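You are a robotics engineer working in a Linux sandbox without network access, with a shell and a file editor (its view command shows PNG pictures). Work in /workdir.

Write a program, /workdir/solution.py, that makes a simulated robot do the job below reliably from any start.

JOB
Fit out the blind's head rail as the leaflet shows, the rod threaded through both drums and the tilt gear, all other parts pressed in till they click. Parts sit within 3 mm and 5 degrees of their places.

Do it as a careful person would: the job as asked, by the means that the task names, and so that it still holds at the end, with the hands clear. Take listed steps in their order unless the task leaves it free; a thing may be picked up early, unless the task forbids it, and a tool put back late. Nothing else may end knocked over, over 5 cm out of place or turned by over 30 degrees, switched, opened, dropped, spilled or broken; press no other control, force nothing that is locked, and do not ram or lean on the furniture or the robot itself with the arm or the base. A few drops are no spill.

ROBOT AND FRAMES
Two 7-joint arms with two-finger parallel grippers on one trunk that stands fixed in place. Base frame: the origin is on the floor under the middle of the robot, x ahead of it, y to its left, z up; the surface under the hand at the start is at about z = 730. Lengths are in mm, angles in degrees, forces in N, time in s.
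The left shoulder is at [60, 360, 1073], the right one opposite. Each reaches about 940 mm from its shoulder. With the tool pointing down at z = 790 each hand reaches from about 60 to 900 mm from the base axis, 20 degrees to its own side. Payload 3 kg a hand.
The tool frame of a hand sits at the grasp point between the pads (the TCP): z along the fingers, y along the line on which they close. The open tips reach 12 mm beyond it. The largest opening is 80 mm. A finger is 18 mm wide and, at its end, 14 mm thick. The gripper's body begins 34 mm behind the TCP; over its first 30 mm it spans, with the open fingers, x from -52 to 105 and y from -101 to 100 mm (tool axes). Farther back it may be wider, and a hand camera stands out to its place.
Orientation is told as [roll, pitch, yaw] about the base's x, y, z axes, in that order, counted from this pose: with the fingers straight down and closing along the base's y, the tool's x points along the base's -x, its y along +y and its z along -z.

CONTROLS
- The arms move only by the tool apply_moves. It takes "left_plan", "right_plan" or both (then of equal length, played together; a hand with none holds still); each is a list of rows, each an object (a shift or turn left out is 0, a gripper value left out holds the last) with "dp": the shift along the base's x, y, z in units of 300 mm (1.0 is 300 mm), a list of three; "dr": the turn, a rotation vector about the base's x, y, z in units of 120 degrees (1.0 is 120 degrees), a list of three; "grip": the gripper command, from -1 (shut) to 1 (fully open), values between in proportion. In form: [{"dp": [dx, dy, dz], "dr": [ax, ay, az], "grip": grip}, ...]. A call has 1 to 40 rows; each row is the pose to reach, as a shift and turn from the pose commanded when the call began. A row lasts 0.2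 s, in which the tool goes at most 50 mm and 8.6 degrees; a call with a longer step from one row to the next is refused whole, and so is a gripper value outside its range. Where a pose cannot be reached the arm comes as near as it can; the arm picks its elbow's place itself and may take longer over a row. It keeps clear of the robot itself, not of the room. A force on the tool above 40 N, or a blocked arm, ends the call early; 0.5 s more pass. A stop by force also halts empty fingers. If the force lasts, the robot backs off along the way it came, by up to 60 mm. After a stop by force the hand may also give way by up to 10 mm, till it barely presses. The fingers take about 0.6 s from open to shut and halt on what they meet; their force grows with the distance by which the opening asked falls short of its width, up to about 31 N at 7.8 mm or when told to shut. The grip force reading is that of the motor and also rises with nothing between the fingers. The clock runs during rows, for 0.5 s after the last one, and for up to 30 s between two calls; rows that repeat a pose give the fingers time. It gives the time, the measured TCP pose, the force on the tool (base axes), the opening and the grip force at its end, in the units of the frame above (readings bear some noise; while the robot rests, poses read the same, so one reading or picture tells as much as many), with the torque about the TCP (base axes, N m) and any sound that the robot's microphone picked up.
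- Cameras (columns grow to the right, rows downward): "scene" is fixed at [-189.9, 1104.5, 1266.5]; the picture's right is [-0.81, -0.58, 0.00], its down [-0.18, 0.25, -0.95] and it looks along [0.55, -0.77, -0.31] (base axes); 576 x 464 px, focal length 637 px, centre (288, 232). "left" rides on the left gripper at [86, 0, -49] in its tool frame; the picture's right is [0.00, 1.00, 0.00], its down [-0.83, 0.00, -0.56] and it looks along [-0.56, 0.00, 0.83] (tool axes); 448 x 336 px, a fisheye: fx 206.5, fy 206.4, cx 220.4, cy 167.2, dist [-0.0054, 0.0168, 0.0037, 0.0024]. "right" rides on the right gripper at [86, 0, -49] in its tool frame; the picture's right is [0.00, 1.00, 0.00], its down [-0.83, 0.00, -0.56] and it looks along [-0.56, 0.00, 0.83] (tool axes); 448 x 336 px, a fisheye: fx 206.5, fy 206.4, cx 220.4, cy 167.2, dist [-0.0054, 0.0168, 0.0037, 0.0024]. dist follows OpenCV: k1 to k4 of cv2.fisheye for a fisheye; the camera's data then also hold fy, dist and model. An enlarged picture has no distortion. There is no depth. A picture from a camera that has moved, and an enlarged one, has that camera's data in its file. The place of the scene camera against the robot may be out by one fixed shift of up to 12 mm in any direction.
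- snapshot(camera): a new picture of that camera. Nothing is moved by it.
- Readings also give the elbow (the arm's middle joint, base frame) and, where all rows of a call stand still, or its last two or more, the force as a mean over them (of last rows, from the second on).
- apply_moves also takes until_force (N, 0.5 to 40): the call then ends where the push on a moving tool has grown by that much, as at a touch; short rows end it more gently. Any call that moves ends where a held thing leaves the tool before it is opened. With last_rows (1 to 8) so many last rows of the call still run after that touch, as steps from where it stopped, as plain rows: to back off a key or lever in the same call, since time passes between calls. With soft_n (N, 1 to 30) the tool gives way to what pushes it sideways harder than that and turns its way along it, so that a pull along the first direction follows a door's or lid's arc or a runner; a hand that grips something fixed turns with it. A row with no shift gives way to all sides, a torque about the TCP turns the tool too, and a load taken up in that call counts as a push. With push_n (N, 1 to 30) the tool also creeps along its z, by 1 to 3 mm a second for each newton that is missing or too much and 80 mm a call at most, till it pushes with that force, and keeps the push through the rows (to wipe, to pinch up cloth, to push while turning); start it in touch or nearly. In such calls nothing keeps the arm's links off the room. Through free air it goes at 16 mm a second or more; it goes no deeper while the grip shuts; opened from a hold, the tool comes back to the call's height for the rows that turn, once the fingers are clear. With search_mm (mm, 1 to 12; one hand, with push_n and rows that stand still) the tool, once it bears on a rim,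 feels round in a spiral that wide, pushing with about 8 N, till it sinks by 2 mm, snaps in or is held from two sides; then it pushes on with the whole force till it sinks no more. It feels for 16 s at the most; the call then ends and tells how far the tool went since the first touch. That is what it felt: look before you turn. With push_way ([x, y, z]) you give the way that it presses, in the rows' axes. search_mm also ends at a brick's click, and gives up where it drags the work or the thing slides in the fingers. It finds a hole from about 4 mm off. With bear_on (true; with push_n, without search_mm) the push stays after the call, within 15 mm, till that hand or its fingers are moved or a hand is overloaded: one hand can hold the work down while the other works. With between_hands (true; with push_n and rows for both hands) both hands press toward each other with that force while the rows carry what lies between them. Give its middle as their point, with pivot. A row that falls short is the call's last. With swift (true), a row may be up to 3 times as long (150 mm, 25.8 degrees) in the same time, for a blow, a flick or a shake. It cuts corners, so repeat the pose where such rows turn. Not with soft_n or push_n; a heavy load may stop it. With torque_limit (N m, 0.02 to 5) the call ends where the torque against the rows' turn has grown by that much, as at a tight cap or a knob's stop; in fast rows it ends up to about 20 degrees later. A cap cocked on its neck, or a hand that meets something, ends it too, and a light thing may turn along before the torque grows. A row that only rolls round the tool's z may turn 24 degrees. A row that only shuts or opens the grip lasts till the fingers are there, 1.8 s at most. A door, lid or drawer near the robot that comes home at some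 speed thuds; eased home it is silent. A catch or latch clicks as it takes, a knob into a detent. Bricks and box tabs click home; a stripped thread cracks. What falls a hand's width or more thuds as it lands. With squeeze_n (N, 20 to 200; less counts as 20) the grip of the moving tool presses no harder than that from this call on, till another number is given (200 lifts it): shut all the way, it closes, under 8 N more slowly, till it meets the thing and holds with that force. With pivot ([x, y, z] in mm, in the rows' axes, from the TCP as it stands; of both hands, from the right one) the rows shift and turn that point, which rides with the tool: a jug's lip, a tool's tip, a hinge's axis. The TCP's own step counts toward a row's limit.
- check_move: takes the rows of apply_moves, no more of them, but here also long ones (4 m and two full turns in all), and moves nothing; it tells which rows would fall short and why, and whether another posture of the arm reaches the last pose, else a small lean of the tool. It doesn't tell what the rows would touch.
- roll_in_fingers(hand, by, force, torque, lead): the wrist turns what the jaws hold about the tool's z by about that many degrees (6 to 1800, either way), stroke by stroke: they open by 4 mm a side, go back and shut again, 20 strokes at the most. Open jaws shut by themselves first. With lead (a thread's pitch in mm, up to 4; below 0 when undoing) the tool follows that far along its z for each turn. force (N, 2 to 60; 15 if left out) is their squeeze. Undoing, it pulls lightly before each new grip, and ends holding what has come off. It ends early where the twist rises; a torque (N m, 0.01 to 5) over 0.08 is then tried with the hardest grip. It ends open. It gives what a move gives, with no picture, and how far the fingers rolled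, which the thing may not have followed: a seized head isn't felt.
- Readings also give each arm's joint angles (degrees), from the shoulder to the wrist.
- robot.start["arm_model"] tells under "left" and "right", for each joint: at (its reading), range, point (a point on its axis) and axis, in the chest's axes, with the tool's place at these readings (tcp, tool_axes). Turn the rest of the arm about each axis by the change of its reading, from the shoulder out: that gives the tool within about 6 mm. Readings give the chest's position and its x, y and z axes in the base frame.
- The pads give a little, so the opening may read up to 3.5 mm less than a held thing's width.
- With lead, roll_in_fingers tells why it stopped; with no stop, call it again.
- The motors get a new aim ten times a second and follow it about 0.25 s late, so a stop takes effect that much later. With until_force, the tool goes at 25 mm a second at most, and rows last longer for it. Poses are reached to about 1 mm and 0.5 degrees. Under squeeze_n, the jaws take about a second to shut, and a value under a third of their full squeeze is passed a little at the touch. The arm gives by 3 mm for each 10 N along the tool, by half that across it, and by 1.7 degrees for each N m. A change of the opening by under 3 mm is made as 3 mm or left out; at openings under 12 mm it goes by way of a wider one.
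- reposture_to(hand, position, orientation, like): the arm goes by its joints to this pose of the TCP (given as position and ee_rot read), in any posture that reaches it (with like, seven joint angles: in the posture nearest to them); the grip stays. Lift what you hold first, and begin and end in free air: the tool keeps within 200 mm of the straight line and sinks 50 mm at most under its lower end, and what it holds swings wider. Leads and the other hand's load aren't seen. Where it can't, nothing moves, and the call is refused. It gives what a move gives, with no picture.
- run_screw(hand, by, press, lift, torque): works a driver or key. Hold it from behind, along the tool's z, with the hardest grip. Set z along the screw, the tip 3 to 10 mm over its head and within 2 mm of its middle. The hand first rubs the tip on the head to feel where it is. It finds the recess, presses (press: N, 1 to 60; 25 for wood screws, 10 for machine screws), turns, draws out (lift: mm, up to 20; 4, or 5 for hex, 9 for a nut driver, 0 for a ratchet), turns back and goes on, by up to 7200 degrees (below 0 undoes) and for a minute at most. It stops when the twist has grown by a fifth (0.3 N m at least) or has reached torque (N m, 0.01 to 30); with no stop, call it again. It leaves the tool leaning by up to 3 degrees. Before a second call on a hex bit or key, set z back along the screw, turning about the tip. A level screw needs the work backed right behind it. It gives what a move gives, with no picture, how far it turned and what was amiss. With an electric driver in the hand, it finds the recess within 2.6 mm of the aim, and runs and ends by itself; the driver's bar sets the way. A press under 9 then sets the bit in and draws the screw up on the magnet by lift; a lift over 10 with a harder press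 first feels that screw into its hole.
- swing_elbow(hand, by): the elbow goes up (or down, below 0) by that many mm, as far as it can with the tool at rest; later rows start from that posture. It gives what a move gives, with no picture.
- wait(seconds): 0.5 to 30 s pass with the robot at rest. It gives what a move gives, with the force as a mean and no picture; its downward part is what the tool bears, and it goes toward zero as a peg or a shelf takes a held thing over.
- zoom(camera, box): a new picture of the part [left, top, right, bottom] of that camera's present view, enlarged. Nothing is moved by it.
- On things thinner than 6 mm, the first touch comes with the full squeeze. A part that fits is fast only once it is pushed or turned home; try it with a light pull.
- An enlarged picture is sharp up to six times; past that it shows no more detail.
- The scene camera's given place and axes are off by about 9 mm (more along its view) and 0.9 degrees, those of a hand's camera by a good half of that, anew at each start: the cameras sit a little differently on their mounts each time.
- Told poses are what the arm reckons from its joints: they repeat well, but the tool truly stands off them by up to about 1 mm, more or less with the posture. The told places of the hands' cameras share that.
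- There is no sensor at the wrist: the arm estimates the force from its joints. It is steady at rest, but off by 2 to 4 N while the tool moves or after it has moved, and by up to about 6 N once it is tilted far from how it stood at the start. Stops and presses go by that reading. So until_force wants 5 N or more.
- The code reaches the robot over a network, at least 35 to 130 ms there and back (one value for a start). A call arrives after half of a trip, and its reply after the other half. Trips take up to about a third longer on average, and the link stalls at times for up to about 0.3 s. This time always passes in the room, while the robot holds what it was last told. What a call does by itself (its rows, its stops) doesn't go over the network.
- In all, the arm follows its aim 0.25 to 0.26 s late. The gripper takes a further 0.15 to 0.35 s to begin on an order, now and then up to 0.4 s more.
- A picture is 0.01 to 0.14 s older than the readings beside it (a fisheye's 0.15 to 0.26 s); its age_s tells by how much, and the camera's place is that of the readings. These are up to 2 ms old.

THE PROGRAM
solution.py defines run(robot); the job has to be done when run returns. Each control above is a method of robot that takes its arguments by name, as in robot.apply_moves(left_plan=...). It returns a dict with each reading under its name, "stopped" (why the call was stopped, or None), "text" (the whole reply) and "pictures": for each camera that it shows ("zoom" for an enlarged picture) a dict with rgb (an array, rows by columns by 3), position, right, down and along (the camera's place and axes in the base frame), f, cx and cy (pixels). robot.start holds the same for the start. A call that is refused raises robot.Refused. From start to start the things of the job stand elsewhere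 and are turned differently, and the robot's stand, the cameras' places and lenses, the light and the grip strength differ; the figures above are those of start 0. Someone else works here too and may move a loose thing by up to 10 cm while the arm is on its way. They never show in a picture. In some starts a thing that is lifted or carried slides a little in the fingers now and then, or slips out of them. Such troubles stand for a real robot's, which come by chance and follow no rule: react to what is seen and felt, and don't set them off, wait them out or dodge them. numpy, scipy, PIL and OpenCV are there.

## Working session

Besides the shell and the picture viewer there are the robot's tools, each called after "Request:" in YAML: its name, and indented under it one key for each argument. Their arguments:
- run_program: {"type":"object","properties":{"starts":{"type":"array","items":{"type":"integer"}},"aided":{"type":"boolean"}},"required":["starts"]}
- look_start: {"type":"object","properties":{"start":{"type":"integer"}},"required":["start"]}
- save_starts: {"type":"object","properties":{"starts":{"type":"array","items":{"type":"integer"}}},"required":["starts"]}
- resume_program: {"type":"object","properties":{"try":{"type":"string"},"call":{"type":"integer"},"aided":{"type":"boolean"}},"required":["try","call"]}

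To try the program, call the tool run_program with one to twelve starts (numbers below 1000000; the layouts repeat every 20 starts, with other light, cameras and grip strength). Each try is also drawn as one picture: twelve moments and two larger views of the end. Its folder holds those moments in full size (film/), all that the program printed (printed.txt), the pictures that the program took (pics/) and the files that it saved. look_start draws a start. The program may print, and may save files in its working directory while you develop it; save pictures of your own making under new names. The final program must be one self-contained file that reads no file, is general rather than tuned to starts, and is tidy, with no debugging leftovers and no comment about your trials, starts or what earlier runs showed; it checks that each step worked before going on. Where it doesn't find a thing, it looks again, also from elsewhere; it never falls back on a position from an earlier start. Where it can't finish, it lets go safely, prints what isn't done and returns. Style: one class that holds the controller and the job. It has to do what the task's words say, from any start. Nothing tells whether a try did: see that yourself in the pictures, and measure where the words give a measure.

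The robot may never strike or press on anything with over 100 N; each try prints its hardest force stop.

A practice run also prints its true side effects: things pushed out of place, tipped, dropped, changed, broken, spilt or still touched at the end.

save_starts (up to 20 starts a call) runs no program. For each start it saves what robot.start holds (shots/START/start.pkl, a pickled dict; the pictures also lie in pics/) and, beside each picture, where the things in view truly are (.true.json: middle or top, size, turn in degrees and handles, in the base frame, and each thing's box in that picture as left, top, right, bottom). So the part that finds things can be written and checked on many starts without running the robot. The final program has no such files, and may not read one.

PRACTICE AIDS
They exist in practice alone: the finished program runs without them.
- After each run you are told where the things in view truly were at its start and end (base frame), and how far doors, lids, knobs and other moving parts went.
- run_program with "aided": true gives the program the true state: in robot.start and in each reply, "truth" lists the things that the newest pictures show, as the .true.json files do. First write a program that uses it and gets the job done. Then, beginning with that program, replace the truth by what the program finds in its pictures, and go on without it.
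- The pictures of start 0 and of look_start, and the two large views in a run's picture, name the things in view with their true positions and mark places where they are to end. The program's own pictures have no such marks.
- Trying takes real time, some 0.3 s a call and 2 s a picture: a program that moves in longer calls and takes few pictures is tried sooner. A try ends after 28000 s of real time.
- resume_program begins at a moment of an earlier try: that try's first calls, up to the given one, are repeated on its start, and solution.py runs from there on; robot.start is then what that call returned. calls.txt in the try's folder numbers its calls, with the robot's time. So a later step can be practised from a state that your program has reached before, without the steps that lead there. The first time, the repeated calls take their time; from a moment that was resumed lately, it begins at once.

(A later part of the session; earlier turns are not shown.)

```bash
cd /workdir && wc -l dev/src/*.py && cat dev/src/10_geom.py dev/src/20_models.py
```

```text
  171 dev/src/10_geom.py
  107 dev/src/20_models.py
  428 dev/src/30_vision.py
   80 dev/src/40_grips.py
  130 dev/src/45_plans.py
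  298 dev/src/50_job.py
  421 dev/src/60_steps.py
 1635 total
"""Fit out a blind's head rail with two arms.

Every thing of the job is modelled as a union of convex pieces. The models are matched to the
edges in the hand cameras' pictures to find the things, and they also serve to plan grasps that
touch nothing else. Lengths are in mm, angles in degrees, forces in N; poses are 4 x 4 matrices.
"""
import contextlib
import heapq
import itertools
from collections import Counter
from types import SimpleNamespace

import cv2
import numpy as np
from numpy.lib.stride_tricks import sliding_window_view
from scipy.spatial import ConvexHull
from scipy.spatial.transform import Rotation


# ---------------------------------------------------------------- poses

def pose(position=(0, 0, 0), turn=(0, 0, 0)):
    """The pose with that position and rotation vector."""
    matrix = np.eye(4)
    matrix[:3, :3] = cv2.Rodrigues(np.radians(np.asarray(turn, float)))[0]
    matrix[:3, 3] = position
    return matrix


def inverse(matrix):
    return np.linalg.inv(matrix)


def carry(matrix, points):
    return np.asarray(points, float) @ matrix[:3, :3].T + matrix[:3, 3]


def shifted(matrix, shift):
    return pose(shift) @ matrix


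def turn_of(matrix):
    return Rotation.from_matrix(matrix[:3, :3]).as_rotvec(degrees=True)


def length(vector):
    return float(np.linalg.norm(vector))


def heading(vector):
    return float(np.degrees(np.arctan2(vector[1], vector[0])))


def angle_between(a, b):
    return float(np.degrees(np.arccos(np.clip(np.dot(a, b) / length(a) / length(b), -1, 1))))


def tilt_of(matrix):
    return angle_between(matrix[:3, 2], (0, 0, 1))


# ---------------------------------------------------------------- shapes

def box(xs, ys, zs):
    return np.array(list(itertools.product(xs, ys, zs)), float)


def prism(section, ys):
    """A section given in (x, z), drawn out along y."""
    return np.array([(x, y, z) for x, z in section for y in ys], float)


def lathe(profile, z=0.0, sides=20):
    """A profile given in (y, radius), spun round a line along y at height z."""
    angles = np.arange(sides) * 2 * np.pi / sides
    return np.array([(r * np.cos(a), y, z + r * np.sin(a)) for y, r in profile for a in angles])


def both_sides(piece, axis=0):
    return [piece, piece * np.where(np.arange(3) == axis, -1, 1)]


def footed(half_x, half_y, top):
    """A block whose bottom edges are chamfered."""
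    return np.vstack([box((2 - half_x, half_x - 2), (1 - half_y, half_y - 1), (0,)),
                      box((-half_x, half_x), (-half_y, half_y), (2, top))])


def depths(shape, points):
    """How far points (in the shape's frame) lie outside each of its pieces; negative inside."""
    return np.maximum.reduceat(points @ shape.planes[:, :3].T + shape.planes[:, 3], shape.firsts, axis=1)


def make_shape(pieces, marks=(), plain=(), spacing=2.5):
    """A union of convex pieces, with points along its edges and on its skin.

    marks are flat prints that only show edges; plain pieces only hide things and take up room.
    """
    planes, edges, skin = [], [], []
    for number, corners in enumerate([*pieces, *plain, *marks]):
        hull = ConvexHull(corners)
        solid = number < len(pieces) + len(plain)
        if solid:
            planes.append(np.unique(hull.equations.round(5) + 0.0, axis=0))
            for a, b, c in corners[hull.simplices]:
                a, b, c = max(((a, b, c), (b, c, a), (c, a, b)), key=lambda t: length(t[1] - t[2]))
                us, vs = (np.linspace(0, 1, int(length(side) / (2 * spacing)) + 2) for side in (b - a, c - a))
                skin += [a + u * (b - a) + v * (c - a) for u in us for v in vs if u + v < 1.001]
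        if solid and number >= len(pieces):
            continue
        normals = hull.equations[:, :3]
        for i, k in itertools.product(range(len(normals)), range(3)):
            j = hull.neighbors[i, k]
            a, b = corners[np.delete(hull.simplices[i], k)]
            if j < i or normals[i] @ normals[j] > 0.9999 or length(b - a) < 1:
                continue
            count = max(1, round(length(b - a) / spacing))
            edges += [(a + (b - a) * (n + 0.5) / count, (b - a) / length(b - a), normals[i], normals[j])
                      for n in range(count)]
    corners = np.vstack([*pieces, *plain])
    shape = SimpleNamespace(
        pieces=[*pieces, *plain], corners=corners, low=corners.min(0), high=corners.max(0),
        middle=(corners.min(0) + corners.max(0)) / 2, planes=np.vstack(planes),
        firsts=np.cumsum([0] + [len(p) for p in planes[:-1]]), skin=np.unique(np.round(skin, 1), axis=0))
    edges = np.array(edges).reshape(-1, 4, 3)
    point, tangent, one, other = edges.transpose(1, 0, 2)
    cosine = np.sum(one * other, axis=1, keepdims=True)
    keep = np.ones(len(edges), bool)
    for face, beside in ((one, other), (other, one)):
        onward = beside - cosine * face
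        onward /= np.linalg.norm(onward, axis=1, keepdims=True)
        keep &= depths(shape, point + 0.4 * onward - 0.03 * face).min(axis=1) > 0
    shape.edges, shape.sharp = edges[keep], cosine[keep, 0] < 0.85
    return shape


def make_thing(shape, place, name=None):
    return SimpleNamespace(shape=shape, pose=place, name=name)


def middle_of(thing):
    return carry(thing.pose, thing.shape.middle)


def hidden(thing, points, eye):
    """Which of these points the thing hides from the eye."""
    shape, back = thing.shape, inverse(thing.pose)
    points, eye = carry(back, points), carry(back, eye)
    rays = points - eye
    along = np.clip(rays @ (shape.middle - eye) / np.sum(rays * rays, axis=1), 0, 1)
    near = np.linalg.norm(eye + along[:, None] * rays - shape.middle, axis=1) < length(shape.high - shape.middle)
    at_point = points[near] @ shape.planes[:, :3].T + shape.planes[:, 3] + 0.15
    at_eye = shape.planes[:, :3] @ eye + shape.planes[:, 3] + 0.15
    crossing = at_point / np.where(at_point == at_eye, 1e-9, at_point - at_eye)
    enters = np.where(at_point > 0, np.where(at_eye > 0, 2, crossing), 0)
    leaves = np.where((at_point <= 0) & (at_eye > 0), crossing, 1)
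    near[near] = np.any(np.maximum.reduceat(enters, shape.firsts, axis=1)
                        < np.minimum.reduceat(leaves, shape.firsts, axis=1), axis=1)
    return near


def clearance(points, things, enough=12.0):
    """The least distance from the points to the things, counted up to enough."""
    least = enough
    for thing in things:
        local = carry(inverse(thing.pose), points)
        local = local[np.all((local > thing.shape.low - least) & (local < thing.shape.high + least), axis=1)]
        if len(local):
            least = min(least, depths(thing.shape, local).min())
    return float(least)


# ---------------------------------------------------------------- the things of the job
# A part's frame has its origin under its middle, y along the rail (toward the gear) and z up.

TABLE_Z = 730.0
BOARD_Z = 748.0
FLOOR = 3.0
ROD_HEIGHT = 23.0
ROD_HALF = 209.0
RAIL_ON_BOARD = (-80.0, 130.0, 0.0)
THICKNESS = {'lock': 30, 'gear': 34, 'plug': 12, 'cradle': 46, 'brace': 20}
ROUND = ('drum', 'rod')
SEARCH_ORDER = ('rod', 'brace', 'lock', 'drum', 'gear', 'plug', 'cradle')
SEATS = [('plug', 219), ('gear', 180), ('cradle', 95), ('brace', 0), ('cradle', -95), ('lock', -175), ('plug', -219)]
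STEPS = [('lock', -175), ('gear', 180), ('plug', 219), ('cradle', 95), ('cradle', -95), ('drum', 95), ('drum', -95),
         ('rod', 0), ('brace', 0), ('plug', -219)]
NAMES = {'lock': 'cord lock', 'gear': 'tilt gear', 'plug': 'end plug', 'cradle': 'drum cradle', 'drum': 'tape drum',
         'rod': 'tilt rod', 'brace': 'centre brace'}


def rail_shape():
    walls = both_sides(prism([(25.9, 0), (28.5, 0), (28.5, 40), (27.9, 40), (25.9, 38)], (-230, 230)))
    ribs, patches = [], []
    for kind, y in SEATS:
        half = THICKNESS[kind] / 2
        rib = np.vstack([box((-15, 15), (half + 0.4, half + 4.4), (FLOOR, 9)),
                         box((-14, 14), (half + 1.9, half + 2.9), (10.5,))])
        ribs += [piece + (0, y, 0) for piece in both_sides(rib, 1)]
        if kind != 'plug':
            patches.append(box((-12, 12), (y - half + 2, y + half - 2), (FLOOR - 0.1, FLOOR + 0.2)))
    return make_shape(walls + [box((-25.9, 25.9), (-230, 230), (0, FLOOR))], patches, ribs, spacing=3)


def rests_shape():
    """The blocks on the board that hold the rail, the drums and the rod."""
    jig = both_sides(box((29, 41), (-151, 151), (0, 8))) + both_sides(box((-16, 16), (231, 245), (0, 10)), 1)
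    chocks = [piece + (28, y, 0) for y in (-135, -220) for piece in both_sides(box((12, 20), (-15, 15), (0, 8)))]
    forks = both_sides(box((110, 132), (103, 117), (0, 24)), 1)
    return make_shape([], plain=[piece + RAIL_ON_BOARD for piece in jig] + chocks + forks, spacing=8)


def gear_shape():
    body = np.vstack([footed(25, 17, 39), box((-14, 14), (-17, 17), (50,))])
    funnels = both_sides(lathe([(16.9, 10), (17.2, 10)], ROD_HEIGHT), 1)
    spot = lathe([(49.9, 6), (50.2, 6)], sides=12)[:, [0, 2, 1]]
    return make_shape([body], funnels + [spot])


def cradle_shape():
    sections = [[(7.8, 3), (25, 3), (25, 42.5), (11.5, 42.5), (7.8, 31.5)],
                [(3.3, 3), (7.8, 3), (7.8, 19), (3.3, 14.5)]]
    plate = [half for section in sections for half in both_sides(prism(section, (18, 23)))]
    plate.append(box((-3.3, 3.3), (18, 23), (3, 14.5)))
    return make_shape([footed(25, 23, 3)] + [side for piece in plate for side in both_sides(piece, 1)])


def brace_shape():
    leg = prism([(8, 32), (8, 6), (14, 0), (23, 0), (25, 2), (25, 32)], (-10, 10))
    return make_shape(both_sides(leg) + [box((-25, 25), (-10, 10), (32, 50))])


def drum_shape():
    ends = [lathe([(11.5, 15.5), (12.5, 17), (15.5, 17), (17, 15)], 17), lathe([(17, 7.5), (25, 7.5)], 17, 14)]
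    return make_shape([lathe([(-11.5, 15.5), (11.5, 15.5)], 17)] + [side for end in ends for side in both_sides(end, 1)],
                      both_sides(lathe([(24.9, 6), (25.2, 6)], 17, 14), 1))


def finger_shape():
    finger = [box((-9, 9), (0, 14.3), (-5.5, 12)),
              np.vstack([box((-9, 9), (6, 14.3), (-5.5,)), box((-11, 11), (18, 26), (-22,))]),
              box((-12, 12), (18, 26), (-34, -22))]
    return make_shape(finger, spacing=1.6)


def pads_shape():
    """The black pads of the fully open fingers."""
    pad = np.vstack([box((-9, 9), (40, 48), (-5.5,)), box((-9, 9), (40, 49), (-5, 7.5)),
                     box((-7.7, 7.7), (40, 49), (10.3,)), box((-5, 5), (40, 49), (12,))])
    return make_shape(both_sides(pad, 1), spacing=1.0)


def palm_shape():
    body = np.vstack([box((-12, 12), (-102, 102), (-34,)), box((-21, 21), (-102, 102), (-55, -110))])
    return make_shape([], plain=[body, box((-52, -28), (-16, 16), (-85, -44)),
                                 lathe([(-230, 50), (-105, 50)])[:, [0, 2, 1]]], spacing=3.5)


SHAPES = {
    'lock': make_shape([footed(25, 15, 16)], both_sides(box((10.3, 13.7), (-11, 11), (15.9, 16.4)))),
    'gear': gear_shape(),
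    'plug': make_shape([footed(25, 6, 50)]),
    'cradle': cradle_shape(),
    'drum': drum_shape(),
    'brace': brace_shape(),
    'rod': make_shape([lathe([(-ROD_HALF, 0.8), (10 - ROD_HALF, 3.25), (ROD_HALF - 10, 3.25), (ROD_HALF, 0.8)], sides=24)]),
    'rail': rail_shape(),
    'board': make_shape([box((-155, 155), (-400, 400), (TABLE_Z - BOARD_Z, 0))], spacing=8),
    'rests': rests_shape(),
    'table': make_shape([], plain=[box((0, 1400), (-1200, 1200), (TABLE_Z - 40, TABLE_Z))], spacing=400),
    'leaflet': make_shape([prism([(0, 0), (135, 265), (136, 264), (1, 0)], (-210, 210))], spacing=8,
                          plain=[prism([(20, 0), (135, 240), (193, 0)], (-200, 200))]),
    'finger': finger_shape(),
    'pads': pads_shape(),
    'palm': palm_shape(),
    'camera': make_shape([], plain=[box((75, 113), (-14, 14), (-85, -46))], spacing=3.5),
}
```

```bash
cd /workdir && cat dev/src/30_vision.py dev/src/40_grips.py
```

```text
# ---------------------------------------------------------------- matching shapes to pictures

SLACK = 0.8


def project(view, points):
    """Pixel positions of points of the base frame."""
    x, y, z = ((np.asarray(points, float) - view.eye[:3, 3]) @ view.eye[:3, :3]).T
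    if view.lens is None:
        scale = 1 / np.maximum(z, 1e-3)
    else:
        radius = np.maximum(np.hypot(x, y), 1e-9)
        angle = np.arctan2(radius, z)
        scale = angle * np.polyval([*view.lens[::-1], 1], angle ** 2) / radius
    return np.stack([view.centre[0] + view.focal[0] * x * scale, view.centre[1] + view.focal[1] * y * scale], -1)


def in_frame(view, pixels, margin=3):
    inside = np.all((pixels > margin) & (pixels < np.array(view.rgb.shape[1::-1]) - 1 - margin), axis=-1)
    return inside if view.lens is None else inside & (np.linalg.norm(pixels - view.centre, axis=-1) < 1.05 * view.focal[0])


def pixels_per_mm(view, point):
    return view.focal[0] / length(point - view.eye[:3, 3])


def sample(image, pixels):
    """The image's values at an array (rows by columns by 2) of pixel positions."""
    return cv2.remap(image, np.asarray(pixels, np.float32), None, cv2.INTER_LINEAR)


def edge_tensor(rgb):
    """The colour gradient's products (xx, xy, yy), in units of the picture's grain."""
    smooth = cv2.GaussianBlur(rgb.astype(np.float32), (0, 0), 1.0)
    gx, gy = (cv2.Sobel(smooth, -1, *order, scale=1 / 8) for order in ((1, 0), (0, 1)))
    tensor = np.dstack([(gx * gx).sum(2), (gx * gy).sum(2), (gy * gy).sum(2)])
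    grain = np.sqrt(np.percentile(tensor[..., 0] + tensor[..., 2], 40))
    return tensor / np.float32(1.2 + 1.5 * grain) ** 2


def edge_strength(tensor, nx, ny):
    """The strength of edges that run square to the direction (nx, ny)."""
    xx, xy, yy = np.moveaxis(tensor, -1, 0)
    across = xx * nx * nx + 2 * xy * nx * ny + yy * ny * ny
    return np.sqrt(np.maximum(across - 3 * (xx + yy - across), 0))


def outline(shape, place, view, others=(), every=1):
    """The edge points of a shape that show in a view, their pixels, pixel normals and weights."""
    eye = view.eye[:3, 3]
    point, tangent, one, other = shape.edges[::every].transpose(1, 0, 2)
    toward = carry(inverse(place), eye) - point
    front, back = np.sum(one * toward, axis=1) > 0, np.sum(other * toward, axis=1) > 0
    rim = front != back
    shown = rim | (front & shape.sharp[::every])
    point, tangent, rim = point[shown], tangent[shown], rim[shown]
    pixels = project(view, carry(place, point))
    run = project(view, carry(place, point + tangent)) - pixels
    size = np.linalg.norm(run, axis=1)
    shown = in_frame(view, pixels) & (size > 0.3 * pixels_per_mm(view, carry(place, shape.middle)))
    for thing in [make_thing(shape, place), *others]:
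        shown[shown] = ~hidden(thing, carry(place, point[shown]), eye)
    normals = run[shown, ::-1] * (1, -1) / size[shown, None]
    return point[shown], pixels[shown], normals, np.where(rim[shown], 1.0, 0.35)


def edges_near(view, pixels, normals, reach):
    """Offsets along the normals, and how clearly an edge lies at each (0 to 1)."""
    offsets = np.arange(-np.ceil(reach) - 1, np.ceil(reach) + 2)
    tensor = sample(view.tensor, pixels[:, None] + offsets[:, None] * normals[:, None])
    strength = edge_strength(tensor, normals[:, :1], normals[:, 1:])
    before, here, after = strength[:, :-2], strength[:, 1:-1], strength[:, 2:]
    peak = (here > before) & (here >= after) & (here > 0.7)
    exact = offsets[1:-1] + 0.5 * (before - after) / np.minimum(before - 2 * here + after, -1e-6)
    return exact, np.where(peak, here / (here + 1.5), 0)


def support(shape, place, view, others=()):
    """The weight of the shape's edge points that have an edge in the picture, and of all that show."""
    _, pixels, normals, weights = outline(shape, place, view, [*view.blinds, *others])
    if len(pixels) == 0:
        return np.zeros(2)
    tolerance = max(1.2, 0.6 * pixels_per_mm(view, carry(place, shape.middle)))
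    offsets, clearness = edges_near(view, pixels, normals, tolerance + 1)
    found = np.max(clearness * (np.abs(offsets) < tolerance), axis=1)
    return np.array([weights @ np.minimum(2 * found, 1), weights.sum()])


def agreement(shape, place, views, others=()):
    """The share of the shape's edges that the pictures bear out."""
    places = [refine(shape, place, [view], (SLACK,) * 3 + (0,) * 3, others, (2, 1)) for view in views] if views[1:] else [place]
    found, shown = sum(support(shape, own, view, others) for own, view in zip(places, views))
    return found / (shown + 3)


def fit_edges(sightings, spread, reaches, start=None):
    """The numbers that lay shapes' edges on those of the pictures.

    A sighting is (shape, view, placed, others): placed(numbers) is the shape's pose and the others
    may hide it. spread tells how far from zero each number is expected; reaches, how far (mm)
    edges are sought in each round.
    """
    numbers = np.zeros(len(spread)) if start is None else np.array(start, float)
    prior = np.diag(1 / np.square(np.maximum(spread, 1e-3)))
    for reach in reaches:
        lines = []
        for shape, view, placed, others in sightings:
            place = placed(numbers)
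            points, pixels, normals, weights = outline(shape, place, view, others)
            if len(points) < 5:
                continue
            scale = pixels_per_mm(view, carry(place, points.mean(0)))
            width = max(reach * scale, 2.0)
            slopes = [np.sum((project(view, carry(placed(numbers + step), points)) - pixels) * normals, axis=1) * 100
                      for step in np.eye(len(numbers)) / 100]
            lines.append((np.transpose(slopes), *edges_near(view, pixels, normals, width),
                          weights / ((0.8 * scale) ** 2 + 2), width))
        change = np.zeros(len(numbers))
        for narrowing in (0.6, 0.5, 0.4, 0.35):
            matrix, target = prior.copy(), -prior @ numbers
            for slopes, offsets, clearness, weights, width in lines:
                belief = clearness * np.exp(-0.5 * ((offsets - (slopes @ change)[:, None]) / (narrowing * width)) ** 2)
                best = np.arange(len(belief)), belief.argmax(axis=1)
                weighted = slopes.T * belief[best] * weights
                matrix += weighted @ slopes
                target += weighted @ offsets[best]
            change = np.linalg.solve(matrix, target)
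        numbers = numbers + change
    return numbers


def refine(shape, place, views, spread, others=(), reaches=(4, 2, 1), slack=SLACK):
    """A pose improved by edges. spread: its doubt along and about its own axes, at its middle.

    Of several views each may be out by the slack, as the arm stands a little off its told pose.
    """
    centred, back = place @ pose(shape.middle), pose(-shape.middle)

    def placed(numbers, own=slice(0)):
        return centred @ pose(numbers[:3] + numbers[own].reshape(-1, 3).sum(0), numbers[3:6]) @ back

    sightings = [(shape, view, lambda n, k=k: placed(n, slice(6 + 3 * k, 9 + 3 * k)), [*view.blinds, *others])
                 for k, view in enumerate(views)]
    return placed(fit_edges(sightings, [*spread] + [slack] * 3 * len(views) * (len(views) > 1), reaches))


def best_fit(shape, places, views, spread, others=(), reaches=(4, 2, 1)):
    """Of several poses, each refined, the one that the pictures bear out best, and how well."""
    fits = [refine(shape, place, views, spread, others, reaches) for place in places]
    return max(((fit, agreement(shape, fit, views, others)) for fit in fits), key=lambda pair: pair[1])


# ---------------------------------------------------------------- colours

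TINTS = {  # log(red / green), log(blue / green), their spreads, and the range of brightness
    'board': (-0.45, -0.23, 0.20, 0.16, 0, 255),
    'table': (0.17, -0.27, 0.13, 0.15, 70, 255),
    'lock': (0.55, -0.42, 0.22, 0.26, 15, 190),
    'gear': (0.07, -0.02, 0.13, 0.11, 0, 85),
    'plug': (0.04, -0.08, 0.08, 0.08, 105, 255),
    'cradle': (0.04, 0.00, 0.10, 0.09, 30, 205),
    'drum': (0.08, -0.25, 0.10, 0.13, 110, 255),
    'brace': (-0.60, 0.55, 0.40, 0.35, 0, 255),
    'rod': (0.15, -0.95, 0.22, 0.45, 30, 255),
    'leaflet': (0.05, -0.05, 0.06, 0.06, 150, 255),
}


def tints(rgb):
    logs = np.log(cv2.GaussianBlur(rgb.astype(np.float32), (0, 0), 0.8) + 6)
    return logs[..., ::2] - logs[..., 1:2]


def likeness(view, kind):
    """For each pixel, how much it has the colour of that kind of thing (0 to 1)."""
    if kind not in view.colours:
        red, blue, red_spread, blue_spread, darkest, brightest = TINTS[kind]
        off = np.sum(np.square((tints(view.rgb) - view.cast - (red, blue)) / (red_spread, blue_spread)), axis=2)
        grey = view.rgb.mean(axis=2)
        lit = np.clip((grey - darkest) / 20 + 1, 0, 1) * np.clip((brightest - grey) / 20 + 1, 0, 1)
        view.colours[kind] = (lit / (1 + off ** 3 / 3)).astype(np.float32)
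    return view.colours[kind]


def cast_of(view):
    """A camera's colour cast, from the green of the board."""
    green = tints(view.rgb)[likeness(view, 'board') > 0.8]
    return np.median(green, axis=0) - TINTS['board'][:2] if len(green) > 500 else np.zeros(2)


# ---------------------------------------------------------------- searching

SURE = 0.76


def seen_from_above(view, image, xs, ys, z):
    """An image of a view laid on the level z, with rows along x and columns along y."""
    grid = np.stack(np.broadcast_arrays(xs[:, None], ys, z), -1)
    return sample(image.astype(np.float32), project(view, grid.reshape(-1, 3)).reshape(len(xs), len(ys), 2))


def search(shape, places, shifts, views, others=(), kind=None, cell=2.0, keep=8):
    """The best of the given poses, each moved by the best of the shifts, by edges and colour."""
    anchor = carry(places[0], shape.middle)
    inside = shape.middle + 0.9 * (shape.skin[::max(1, len(shape.skin) // 40)] - shape.middle)
    scores = np.zeros((len(places), len(shifts)))
    for view in views:
        zoom = min(1.0, 1 / (cell * pixels_per_mm(view, anchor)))
        moves = np.round((project(view, anchor + shifts) - project(view, [anchor])) * zoom).astype(int)
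        pad = np.abs(moves).max()
        grow = np.ones((2 * int(1 / zoom) + 1,) * 2, np.uint8)
        layers = [cv2.dilate(edge_strength(view.tensor, np.cos(a), np.sin(a)).astype(np.float32), grow)
                  for a in np.arange(12) * np.pi / 12]
        layers = [layer / (layer + 2) for layer in layers] + ([likeness(view, kind)] if kind else [])
        layers = np.array([cv2.resize(cv2.GaussianBlur(layer, (0, 0), 0.7 / zoom), None, fx=zoom, fy=zoom,
                                      interpolation=cv2.INTER_AREA) for layer in layers])
        windows = sliding_window_view(np.pad(layers, ((0, 0), (pad, pad), (pad, pad))), (2 * pad + 1,) * 2, (1, 2))
        corner = np.array(layers.shape[:0:-1]) - 1
        for score, place in zip(scores, places):
            _, pixels, normals, weights = outline(shape, place, view, others, every=2)
            bins = np.round(np.arctan2(normals[:, 1], normals[:, 0]) / np.pi * 12).astype(int) % 12
            weights = weights / (weights.sum() + 3)
            if kind:
                pixels = np.vstack([pixels, project(view, carry(place, inside))])
                bins = np.append(bins, [12] * len(inside))
                weights = np.append(weights, [0.5 / len(inside)] * len(inside))
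            columns, rows = np.clip(((pixels + 0.5) * zoom).astype(int), 0, corner).T
            total = np.tensordot(weights.astype(np.float32), windows[bins, rows, columns], 1)
            score += total[moves[:, 1] + pad, moves[:, 0] + pad]
    return [shifted(places[i], shifts[scores[i].argmax()]) for i in np.argsort(-scores.max(axis=1))[:keep]]


def shift_grid(span, step, levels=(0,)):
    side = np.arange(-span, span + step / 2, step)
    return box(side, side, levels)


def board_from(views):
    """The pose of the green board, from its outline on its own level; None if it doesn't show."""
    xs, ys = np.arange(0, 1100, 4.0), np.arange(-900, 900, 4.0)
    green = np.max([seen_from_above(view, likeness(view, 'board'), xs, ys, BOARD_Z) for view in views], axis=0) > 0.5
    green = cv2.morphologyEx(green.astype(np.uint8), cv2.MORPH_OPEN, np.ones((3, 3), np.uint8))
    count, labels, stats, _ = cv2.connectedComponentsWithStats(cv2.dilate(green, np.ones((5, 5), np.uint8)))
    if count < 2:
        return None
    rows, columns = np.nonzero(green & (labels == 1 + stats[1:, cv2.CC_STAT_AREA].argmax()))
    middle, sides, turn = cv2.minAreaRect(np.column_stack([xs[rows], ys[columns]]).astype(np.float32))
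    if np.any(np.abs(np.sort(sides) - (SHAPES['board'].high - SHAPES['board'].low)[:2]) > 40):
        return None
    turn += 90 * (sides[0] > sides[1])
    return pose((*middle, BOARD_Z), (0, 0, (turn + 90) % 180 - 90))


def plan_view(views, kind, xs, ys, z, known=()):
    """For each view, where on the level z it shows that kind's colour; NaN where it shows a known thing."""
    grid, layers = box(xs, ys, (z,)), []
    for view in views:
        eye = view.eye[:3, 3]
        shown = in_frame(view, project(view, grid))
        for thing in [*view.blinds, *known]:
            foot = min(z, carry(thing.pose, thing.shape.corners)[:, 2].min() + 1)
            shown[shown] = ~hidden(thing, eye + (grid[shown] - eye) * (eye[2] - foot) / (eye[2] - z), eye)
        shown = cv2.erode(shown.reshape(len(xs), len(ys)).astype(np.uint8), np.ones((3, 3), np.uint8))
        layers.append(np.where(shown, seen_from_above(view, likeness(view, kind), xs, ys, z), np.nan))
    return np.array(layers, np.float32)


def most(layers):
    return np.nan_to_num(np.fmax.reduce(layers))


def area_round(board, margin, step):
    corners = carry(board.pose, board.shape.pieces[0])
    return [np.arange(corners[:, k].min() - margin, corners[:, k].max() + margin, step) for k in (0, 1)]


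def likely_spots(views, kind, board, known, number):
    """The spots where something unknown stands on the board or the table, those of that kind's colour first."""
    xs, ys = area_round(board, 170, 5.0)
    z = BOARD_Z + 10
    on_board = np.all(np.abs(carry(inverse(board.pose), box(xs, ys, (z,)))[:, :2]) < board.shape.high[:2] - 22, axis=1)
    green, wood = (plan_view(views, name, xs, ys, z) for name in ('board', 'table'))
    ground = np.minimum(green + wood * ~on_board.reshape(len(xs), len(ys)), 1)
    colour = plan_view(views, kind, xs, ys, z, known)
    unknown = 1 - ground + 0 * colour
    nearest = np.argmin([np.abs(ys - view.eye[1, 3]) for view in views], axis=0)
    standing = np.nan_to_num(np.fmin.reduce(unknown) + np.choose(nearest, unknown)) * (0.3 + most(colour)) / 2
    explained = np.maximum(most(ground), 0.9 * np.isnan(colour).all(axis=0), dtype=np.float32)
    radius = np.hypot(*np.mgrid[-14:15, -14:15]) * 5.0
    inside, ring = (np.float32(mask / mask.sum()) for mask in (radius < 21, (radius > 45) & (radius < 70)))
    score = cv2.filter2D(standing, -1, inside) * np.clip(2.5 * cv2.filter2D(explained, -1, ring) - 1, 0, 1) ** 2
    score, spots = cv2.GaussianBlur(score, (0, 0), 1), []
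    while len(spots) < number and score.max() > 0.03:
        row, column = np.unravel_index(score.argmax(), score.shape)
        spots.append(np.array([xs[row], ys[column], z]))
        cv2.circle(score, (int(column), int(row)), 8, 0, -1)
    return spots


def lying_turns(kind):
    """The ways that a part may lie, in groups from the most to the least likely."""
    flat = [(0, 0, 0)] if kind == 'drum' else [(90, 0, 0), (0, 90, 0), (0, 180, 0)]
    heights = 1 - (np.arange(260) + 0.5) / 130
    slanted = [np.degrees(np.arccos(z)) * np.array([np.cos(2.4 * k), np.sin(2.4 * k), 0])
               for k, z in enumerate(heights) if np.cos(2.4 * k) > 0]
    for tilts, step in (([(0, 0, 0)], 6), (flat, 9), (slanted[:20], 13), (slanted[20:], 15)):
        yield [pose(turn=(0, 0, yaw)) @ pose(turn=tilt) for tilt in tilts
               for yaw in range(0, 360 if np.any(tilt) else 180, step)]


def resting(shape, turn, spot, level):
    """The pose with that turn whose middle is over the spot and whose lowest corner is on the level."""
    middle = carry(turn, shape.middle)
    return shifted(turn, (spot[0] - middle[0], spot[1] - middle[1], level - carry(turn, shape.corners)[:, 2].min()))


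def colour_share(kind, place, views, others=()):
    """How much of a part's picture has the part's colour."""
    shape, values = SHAPES[kind], [0.0]
    points = carry(place, shape.middle + 0.9 * (shape.skin[::3] - shape.middle))
    for view in views:
        shown = in_frame(view, project(view, points))
        for thing in [*view.blinds, *others]:
            shown[shown] = ~hidden(thing, points[shown], view.eye[:3, 3])
        if shown.any():
            values += list(sample(likeness(view, kind), project(view, points[shown])[None])[0])
    return float(np.mean(values))


def shows_colour(view, kind, spot):
    """Whether a patch of that kind's colour shows near the spot."""
    patch = max(3, round(12 * pixels_per_mm(view, spot)))
    pixels = project(view, spot + shift_grid(24, 6, (-15, 5, 25)))
    return sample(cv2.blur(likeness(view, kind), (patch, patch)), pixels[None]).max() > 0.35


def identify(kind, spot, views, others, groups=3):
    """The pose of a part of that kind near the spot, and how well the views bear it out."""
    shape, best = SHAPES[kind], (None, 0.0)
    if not any(shows_colour(view, kind, spot) for view in views):
        return best
    shifts = shift_grid(33, 2.2, (0, TABLE_Z - BOARD_Z) if groups < 4 else range(-18, 45, 9))
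    for turns in itertools.islice(lying_turns(kind), groups):
        places = search(shape, [resting(shape, turn, spot, BOARD_Z) for turn in turns], shifts, views,
                        kind=kind, keep=5 + len(turns) // 50)
        place, score = best_fit(shape, places, views, (4, 4, 4, 6, 6, 6), others, (6, 4, 3, 2, 1.5, 1))
        stands = abs(clearance(carry(place, shape.skin), [thing for thing in others if thing.name != 'rests'])) < 6.5
        if score > best[1] + 0.03 and stands and colour_share(kind, place, views, others) > 0.3:
            best = place, score
        if best[1] > SURE:
            break
    return best


def leaflet_from(views, board):
    """The pose of the leaning leaflet, from the foot of its white sheet, and how clear that is."""
    xs, ys = area_round(board, 450, 5.0)
    white, table = (most(plan_view(views, name, xs, ys, TABLE_Z)) for name in ('leaflet', 'table'))
    x, y = np.mgrid[-56:57, -56:57] * 5.0
    best = (-1.0, None)
    for yaw in np.radians(np.arange(-45, 46, 2)):
        ahead, aside = x * np.cos(yaw) + y * np.sin(yaw), np.abs(y * np.cos(yaw) - x * np.sin(yaw))
        sheet = (ahead > 0) & (ahead < 35) & (aside < 210)
        around = (ahead > -35) & (ahead < 25) & (aside < 260) & ~sheet
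        score = cv2.filter2D(white - table, -1, np.float32(sheet / sheet.sum() - around / around.sum()))
        row, column = np.unravel_index(score.argmax(), score.shape)
        best = max(best, (score.max(), pose((xs[row], ys[column], TABLE_Z), (0, 0, np.degrees(yaw)))), key=lambda b: b[0])
    return refine(SHAPES['leaflet'], best[1], views, (5, 10, 0, 0, 0, 2), [board], (16, 10, 6, 4)), best[0]


def rod_from(views, board, known):
    """The pose of the level rod, from the longest line of its colour; None if there is none."""
    xs, ys = area_round(board, 170, 3.0)
    z = BOARD_Z + 15
    rows, columns = np.nonzero(most(plan_view(views, 'rod', xs, ys, z, known)) > 0.4)
    points, best = np.column_stack([xs[rows], ys[columns]]), (0, None)
    for yaw in range(-90, 90) if len(points) else ():
        turn = pose(turn=(0, 0, yaw))
        across, along = (points @ turn[:2, :2]).T
        counts, lines = np.histogram(across, np.arange(across.min() - 3, across.max() + 9, 3))
        near = np.abs(across - lines[np.convolve(counts, (1, 1, 1), 'same').argmax()] - 1.5) < 6
        near &= np.abs(along - np.median(along[near])) < ROD_HALF + 60
        filled = len(np.unique(along[near] // 10)) + near.sum() / 100
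        if filled > best[0]:
            best = filled, turn @ pose((across[near].mean(), np.percentile(along[near], (1, 99)).mean(), z))
    return best[1] if best[0] > 24 else None


def rod_on_colour(places, views):
    """Of many poses of the rod, the one whose axis has most of the rod's colour in the views."""
    places = np.array(places)
    points = places[:, None, :3, 3] + np.linspace(-ROD_HALF, ROD_HALF, 50)[:, None] * places[:, None, :3, 1]
    scores = 0
    for view in views:
        colour = cv2.GaussianBlur(likeness(view, 'rod'), (0, 0), 4)
        scores += sample(colour, project(view, points.reshape(-1, 3)).reshape(len(places), -1, 2)).mean(axis=1)
    return places[scores.argmax()]


def rod_end(view, place, end):
    """How much farther along the rod's y the view shows that end of it (1 or -1) than the pose has it."""
    steps = np.arange(-30, 30, 0.5)
    points = carry(place, np.outer(end * (ROD_HALF + steps), (0, 1, 0)))
    colour = sample(likeness(view, 'rod'), project(view, points)[None])[0]
    return end * steps[np.cumsum(colour - 0.5 * max(np.median(colour[:20]), 0.3)).argmax()]


def settle(kind, place, views, others):
    """A found pose made exact with the knowledge that a level part rests on the board or the table."""
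    shape = SHAPES[kind]
    if kind in ROUND:
        place = rolled_upright(shape, place)
    upright = np.arange(3) == np.abs(place[2, :3]).argmax()
    up = place[:3, :3] @ (upright * np.sign(place[2, :3]))
    turn = pose(turn=np.degrees(np.cross(up, (0, 0, 1)))) @ shifted(place, -place[:3, 3])
    levels = [resting(shape, turn, carry(place, shape.middle), level) for level in (TABLE_Z, BOARD_Z)]
    level = min(levels, key=lambda one: length(one[:3, 3] - place[:3, 3]))
    if angle_between(up, (0, 0, 1)) > 5 or length(carry(level, shape.middle) - carry(place, shape.middle)) > 5:
        return place
    return refine(shape, level, views, (*(3 * ~upright), *(3 * upright)), others, (3, 2, 1, 1))


def rolled_upright(shape, place):
    """The same pose of a round thing, rolled about its axis so that its z points as far up as it can."""
    roll = np.degrees(np.arctan2(place[2, 0], place[2, 2]))
    return place @ pose(shape.middle, (0, roll, 0)) @ pose(-shape.middle)


# ---------------------------------------------------------------- the hands

HANDS = ('left', 'right')
SIDE = {'left': 1, 'right': -1}
DOWN = np.diag([-1.0, 1.0, -1.0, 1.0])
CAMERA_AT = np.array([86.0, 0.0, -49.0])
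CAMERA_DIP = 55.8
PARKED = {hand: pose((400, 510 * SIDE[hand], 1050)) @ DOWN for hand in HANDS}
PARKED_JOINTS = [-24, -28, 0, 150, 0, 58, -24]
CLEAR_Z = BOARD_Z + 70
OVER_RAIL_Z = BOARD_Z + 57
GUARD = 12.0
PRESS = 27.0


def shoulder(hand):
    return np.array([60.0, 360.0 * SIDE[hand], 1073.0])


def gripper(tool, opening):
    """The fingers and the palm of a hand as things."""
    fingers = [make_thing(SHAPES['finger'], tool @ pose(turn=(0, 0, yaw)) @ pose((0, opening / 2, 0))) for yaw in (0, 180)]
    return fingers + [make_thing(SHAPES['palm'], tool)]


def wrist_of(hand, tool):
    """Where the wrist joint is expected: behind the tool and off its axis, toward the elbow."""
    behind = carry(tool, (0, 0, -207))
    elbow = shoulder(hand) + (behind - shoulder(hand)) * (0.35, 0.35, 0) + (0, 0, 230)
    aside = np.cross(tool[:3, 2], np.cross(elbow - behind, tool[:3, 2]))
    return behind + 88 * aside / max(length(aside), 1e-6)


def room_for(hand, tool, opening, things):
    """How far a hand in that pose keeps from the things."""
    parts = [*gripper(tool, opening), make_thing(SHAPES['camera'], tool)]
    points = np.vstack([carry(part.pose, part.shape.skin) for part in parts])
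    return min(clearance(points, things), clearance(wrist_of(hand, tool)[None], things, 75) - 60)


def yaw_and_lean(hand, tool):
    """A tool's turn as a yaw from the middle of the wrist's range, that middle, and a lean."""
    axis = np.cross((0, 0, 1), -tool[:3, 2])
    lean = axis / max(length(axis), 1e-9) * angle_between(tool[:3, 2], (0, 0, -1))
    middle = heading(tool[:3, 3] - shoulder(hand)) - 45 * SIDE[hand]
    return (heading((pose(turn=-lean) @ tool @ DOWN)[:, 0]) - middle + 180) % 360 - 180, middle, lean


def strain(hand, tool):
    """How awkward a pose is for an arm: 0 is easy, over 1 is out of the question."""
    yaw, _, _ = yaw_and_lean(hand, tool)
    return max(abs(yaw) / 150, (length(wrist_of(hand, tool) - shoulder(hand)) - 450) / 260, 0)


def poses_between(hand, first, last, step, turn_step=8.0):
    """Poses on the straight way to last, turning the way round that the wrist allows."""
    (yaw0, middle0, lean0), (yaw1, middle1, lean1) = yaw_and_lean(hand, first), yaw_and_lean(hand, last)
    start = np.array([*first[:3, 3], *lean0, yaw0 + middle0])
    change = np.array([*last[:3, 3], *lean1, yaw1 + middle1]) - start
    count = int(max(length(change[:3]) / step, (length(change[3:6]) + abs(change[6])) / turn_step)) + 1
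    stages = (start + change * k / count for k in range(1, count + 1))
    return [pose(stage[:3], stage[3:6]) @ pose(turn=(0, 0, stage[6])) @ DOWN for stage in stages]


def row_to(origin, target):
    return {'dp': ((target[:3, 3] - origin[:3, 3]) / 300).tolist(), 'dr': (turn_of(target @ inverse(origin)) / 120).tolist()}


def viewing(point, distance, bearing, dip):
    """The tool's pose from which its camera looks at the point along that bearing, down by dip."""
    ahead = carry(pose(turn=(0, 0, bearing)) @ pose(turn=(0, dip, 0)), (distance, 0, 0))
    turn = pose(turn=(0, 0, bearing)) @ pose(turn=(0, dip - CAMERA_DIP, 0)) @ DOWN
    return shifted(turn, point - ahead - carry(turn, CAMERA_AT))


def mount_error(numbers):
    """The shift and turn of a camera on its mount, in the tool's frame."""
    return pose(CAMERA_AT) @ pose(numbers[:3], numbers[3:6]) @ pose(-CAMERA_AT)
```

```bash
cd /workdir && cat dev/src/45_plans.py
```

```text
# ---------------------------------------------------------------- planning grasps

GRIP_SITES = {  # for putting a part into the rail: the axis that the fingers close along, x and z of the TCP
    'lock': [(1, 0, 22), (1, 8, 22)],
    'gear': [(1, 0, 41), (1, 0, 47), (1, 0, 52)],
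    'plug': [(1, 0, 47), (1, 0, 53), (0, 0, 51.5)],
    'cradle': [(1, 6, 24), (1, 14, 36)],
    'drum': [(1, 0, 20), (1, 0, 25)],
    'brace': [(1, 0, 45), (1, 0, 52)],
}
MOST_LEAN = 63
APPROACH = 55
RELEASE = 7
FIRST_GRIP_Y = -27
LAST_GRIP_Y = -138
ROD_GRIP_HEIGHT = 7.0
DRUM_MOUTHS = (-120, 70)


def make_grip(shape, axis, place, cost):
    """A way to hold a thing: the tool's pose in the thing's frame, and the width between the pads."""
    return SimpleNamespace(pose=place, width=(shape.high - shape.low)[axis], cost=cost)


def seating_grips(kind):
    """The grips from above with which a part can go into the rail."""
    return [make_grip(SHAPES[kind], axis, pose((x, 0, z), (0, 0, yaw + 90 * (axis == 0))) @ pose(turn=(0, lean, 0)) @ DOWN,
                      0.25 * rank + abs(lean) / 30)
            for rank, (axis, offset, z) in enumerate(GRIP_SITES[kind])
            for x in {offset, -offset} for yaw in (0, 180) for lean in (0, -12, 12, -24, 24)]


def rod_grip(y, height=ROD_GRIP_HEIGHT):
    """The grip across the rod, with the camera looking toward its leading end."""
    return make_grip(SHAPES['rod'], 0, pose((0, y, height), (0, 0, 90)) @ DOWN, 0)


def turning_grips(part, turn):
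    """Grips that keep off the ground both as the part lies and once it has that turn."""
    shape, ups, grips = part.shape, np.array([part.pose[2, :3], turn[2, :3]]), []
    grounds = (shape.corners @ ups.T).min(axis=0)
    pad = box(np.linspace(-8, 8, 7), (0,), np.linspace(-4.5, 11, 7))
    for axis in np.flatnonzero(np.abs(ups).max(axis=0) < 0.6):
        closing, first, second = np.roll(np.eye(3), -axis, axis=0)
        width = (shape.high - shape.low)[axis]
        hand = np.vstack([carry(thing.pose, thing.shape.corners) for thing in gripper(np.eye(4), width + 10)])
        sites = shape.middle + shift_grid(33, 3)[:, :2] @ [first, second]
        for angle, sign in itertools.product(range(0, 360, 5), (1, -1)):
            frame = pose(turn=closing * angle)
            frame[:3, :3] = frame[:3, :3] @ np.transpose([sign * first, sign * closing, np.cross(first, closing)])
            if np.max(ups @ frame[:3, 2]) > -np.cos(np.radians(MOST_LEAN)):
                continue
            free = sites[np.all(sites @ ups.T + (carry(frame, hand) @ ups.T).min(axis=0) > grounds + 2.5, axis=1)]
            touched = (free[:, None] + carry(frame, pad)).reshape(-1, 3)
            contact = np.min([(depths(shape, touched + side * closing * (width / 2 - 2)).min(axis=1) < 0).reshape(len(free), len(pad))
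                              .mean(axis=1) for side in (1, -1)], axis=0)
            costs = 0.6 * (1 - contact) + np.linalg.norm(free + 3 * frame[:3, 2] - shape.middle, axis=1) / 50
            while np.any(contact > 0.18):
                best = np.where(contact > 0.18, costs, np.inf).argmin()
                grips.append(make_grip(shape, axis, shifted(frame, free[best]), costs[best]))
                contact[np.linalg.norm(free - free[best], axis=1) < 13] = 0
    return grips


def effort(hand, tool):
    """What speaks against a pose of a hand; infinite where it is out of the question."""
    lean, awkward = angle_between(tool[:3, 2], (0, 0, -1)), strain(hand, tool)
    twist = yaw_and_lean(hand, tool)[0] - 45 * SIDE[hand]
    return np.inf if lean > MOST_LEAN or awkward > 1 else (lean / 70) ** 2 + (twist / 280) ** 2 + awkward ** 3


def room_to_take(hand, tool, width, things):
    """The most room that a hand has on its way in to a grip, and the opening that gives it."""
    best = (-np.inf, None)
    for opening in (width + 14, width + 10, width + 6):
        room = room_for(hand, tool, opening, things)
        if room > max(best[0], 0):
            room = min(room, *(room_for(hand, tool @ pose((0, 0, -back)), opening, things) for back in (20, APPROACH)))
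        if room < best[0] or room < -5:
            break
        best = room, opening
    return best


def transfers(part, grips, goals, others, least=2.0):
    """The ways to carry a part to one of the goals without touching the others, the best first.

    A goal is a pose of the part and its cost.
    """
    queue, count, takes = [], itertools.count(), {}
    for grip, hand in itertools.product(grips, HANDS):
        queue.append((grip.cost + effort(hand, part.pose @ grip.pose), next(count), hand, grip, None))
    heapq.heapify(queue)
    while queue and queue[0][0] < np.inf:
        cost, _, hand, grip, goal = heapq.heappop(queue)
        if goal is None:
            room, takes[hand, id(grip)] = room_to_take(hand, part.pose @ grip.pose, grip.width, [*others, part])
            for place, extra in goals if room >= least else ():
                extra += effort(hand, place @ grip.pose) + 0.4 * max(4.5 - room, 0)
                heapq.heappush(queue, (cost + extra, next(count), hand, grip, place))
        elif room_for(hand, goal @ grip.pose, grip.width + RELEASE, others) > 1.2:
            yield SimpleNamespace(part=part, hand=hand, grip=grip, opening=takes[hand, id(grip)], goal=goal)


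def free_spots(board, things, near, number=4):
    """Spots on the board with room for a hand all round, those near the given point first."""
    grid = carry(board.pose, box(np.arange(-110, 111, 10), np.arange(-350, 351, 10), (0,)))
    things = [thing for thing in things if thing.name not in ('board', 'table')]
    rooms = np.array([clearance(spot + box((0,), (0,), (6, 21, 40)), things, 75) for spot in grid])
    costs = np.where(rooms > 38, (75 - rooms) / 30 + np.linalg.norm(grid - near, axis=1) / 700, np.inf)
    spots = []
    while len(spots) < number and costs.min() < np.inf:
        spots.append((grid[costs.argmin()], costs.min()))
        costs[np.linalg.norm(grid - spots[-1][0], axis=1) < 90] = np.inf
    return spots


def stands_on(shape, turn, spots):
    """Goals that lay a thing with that turn, at any yaw, on one of the spots."""
    return [(resting(shape, pose(turn=(0, 0, yaw)) @ turn, spot, BOARD_Z), cost + 0.1 * (yaw % 180 > 0))
            for spot, cost in spots for yaw in range(0, 360, 30)]


def better_turns(part):
    """How a part may be laid down on its way to standing: upright, else on the faces that it can be tipped onto."""
    flats = [pose(turn=turn) for turn in ((90, 0, 0), (-90, 0, 0), (0, 90, 0), (0, -90, 0), (180, 0, 0))]
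    if part.name == 'drum':
        return [np.eye(4), max(flats[:2], key=lambda flat: flat[2, :3] @ part.pose[2, :3])]
    return [np.eye(4)] + sorted(flats, key=lambda flat: 2 * (flat[2, 2] < -0.5) - flat[2, :3] @ part.pose[2, :3])
```

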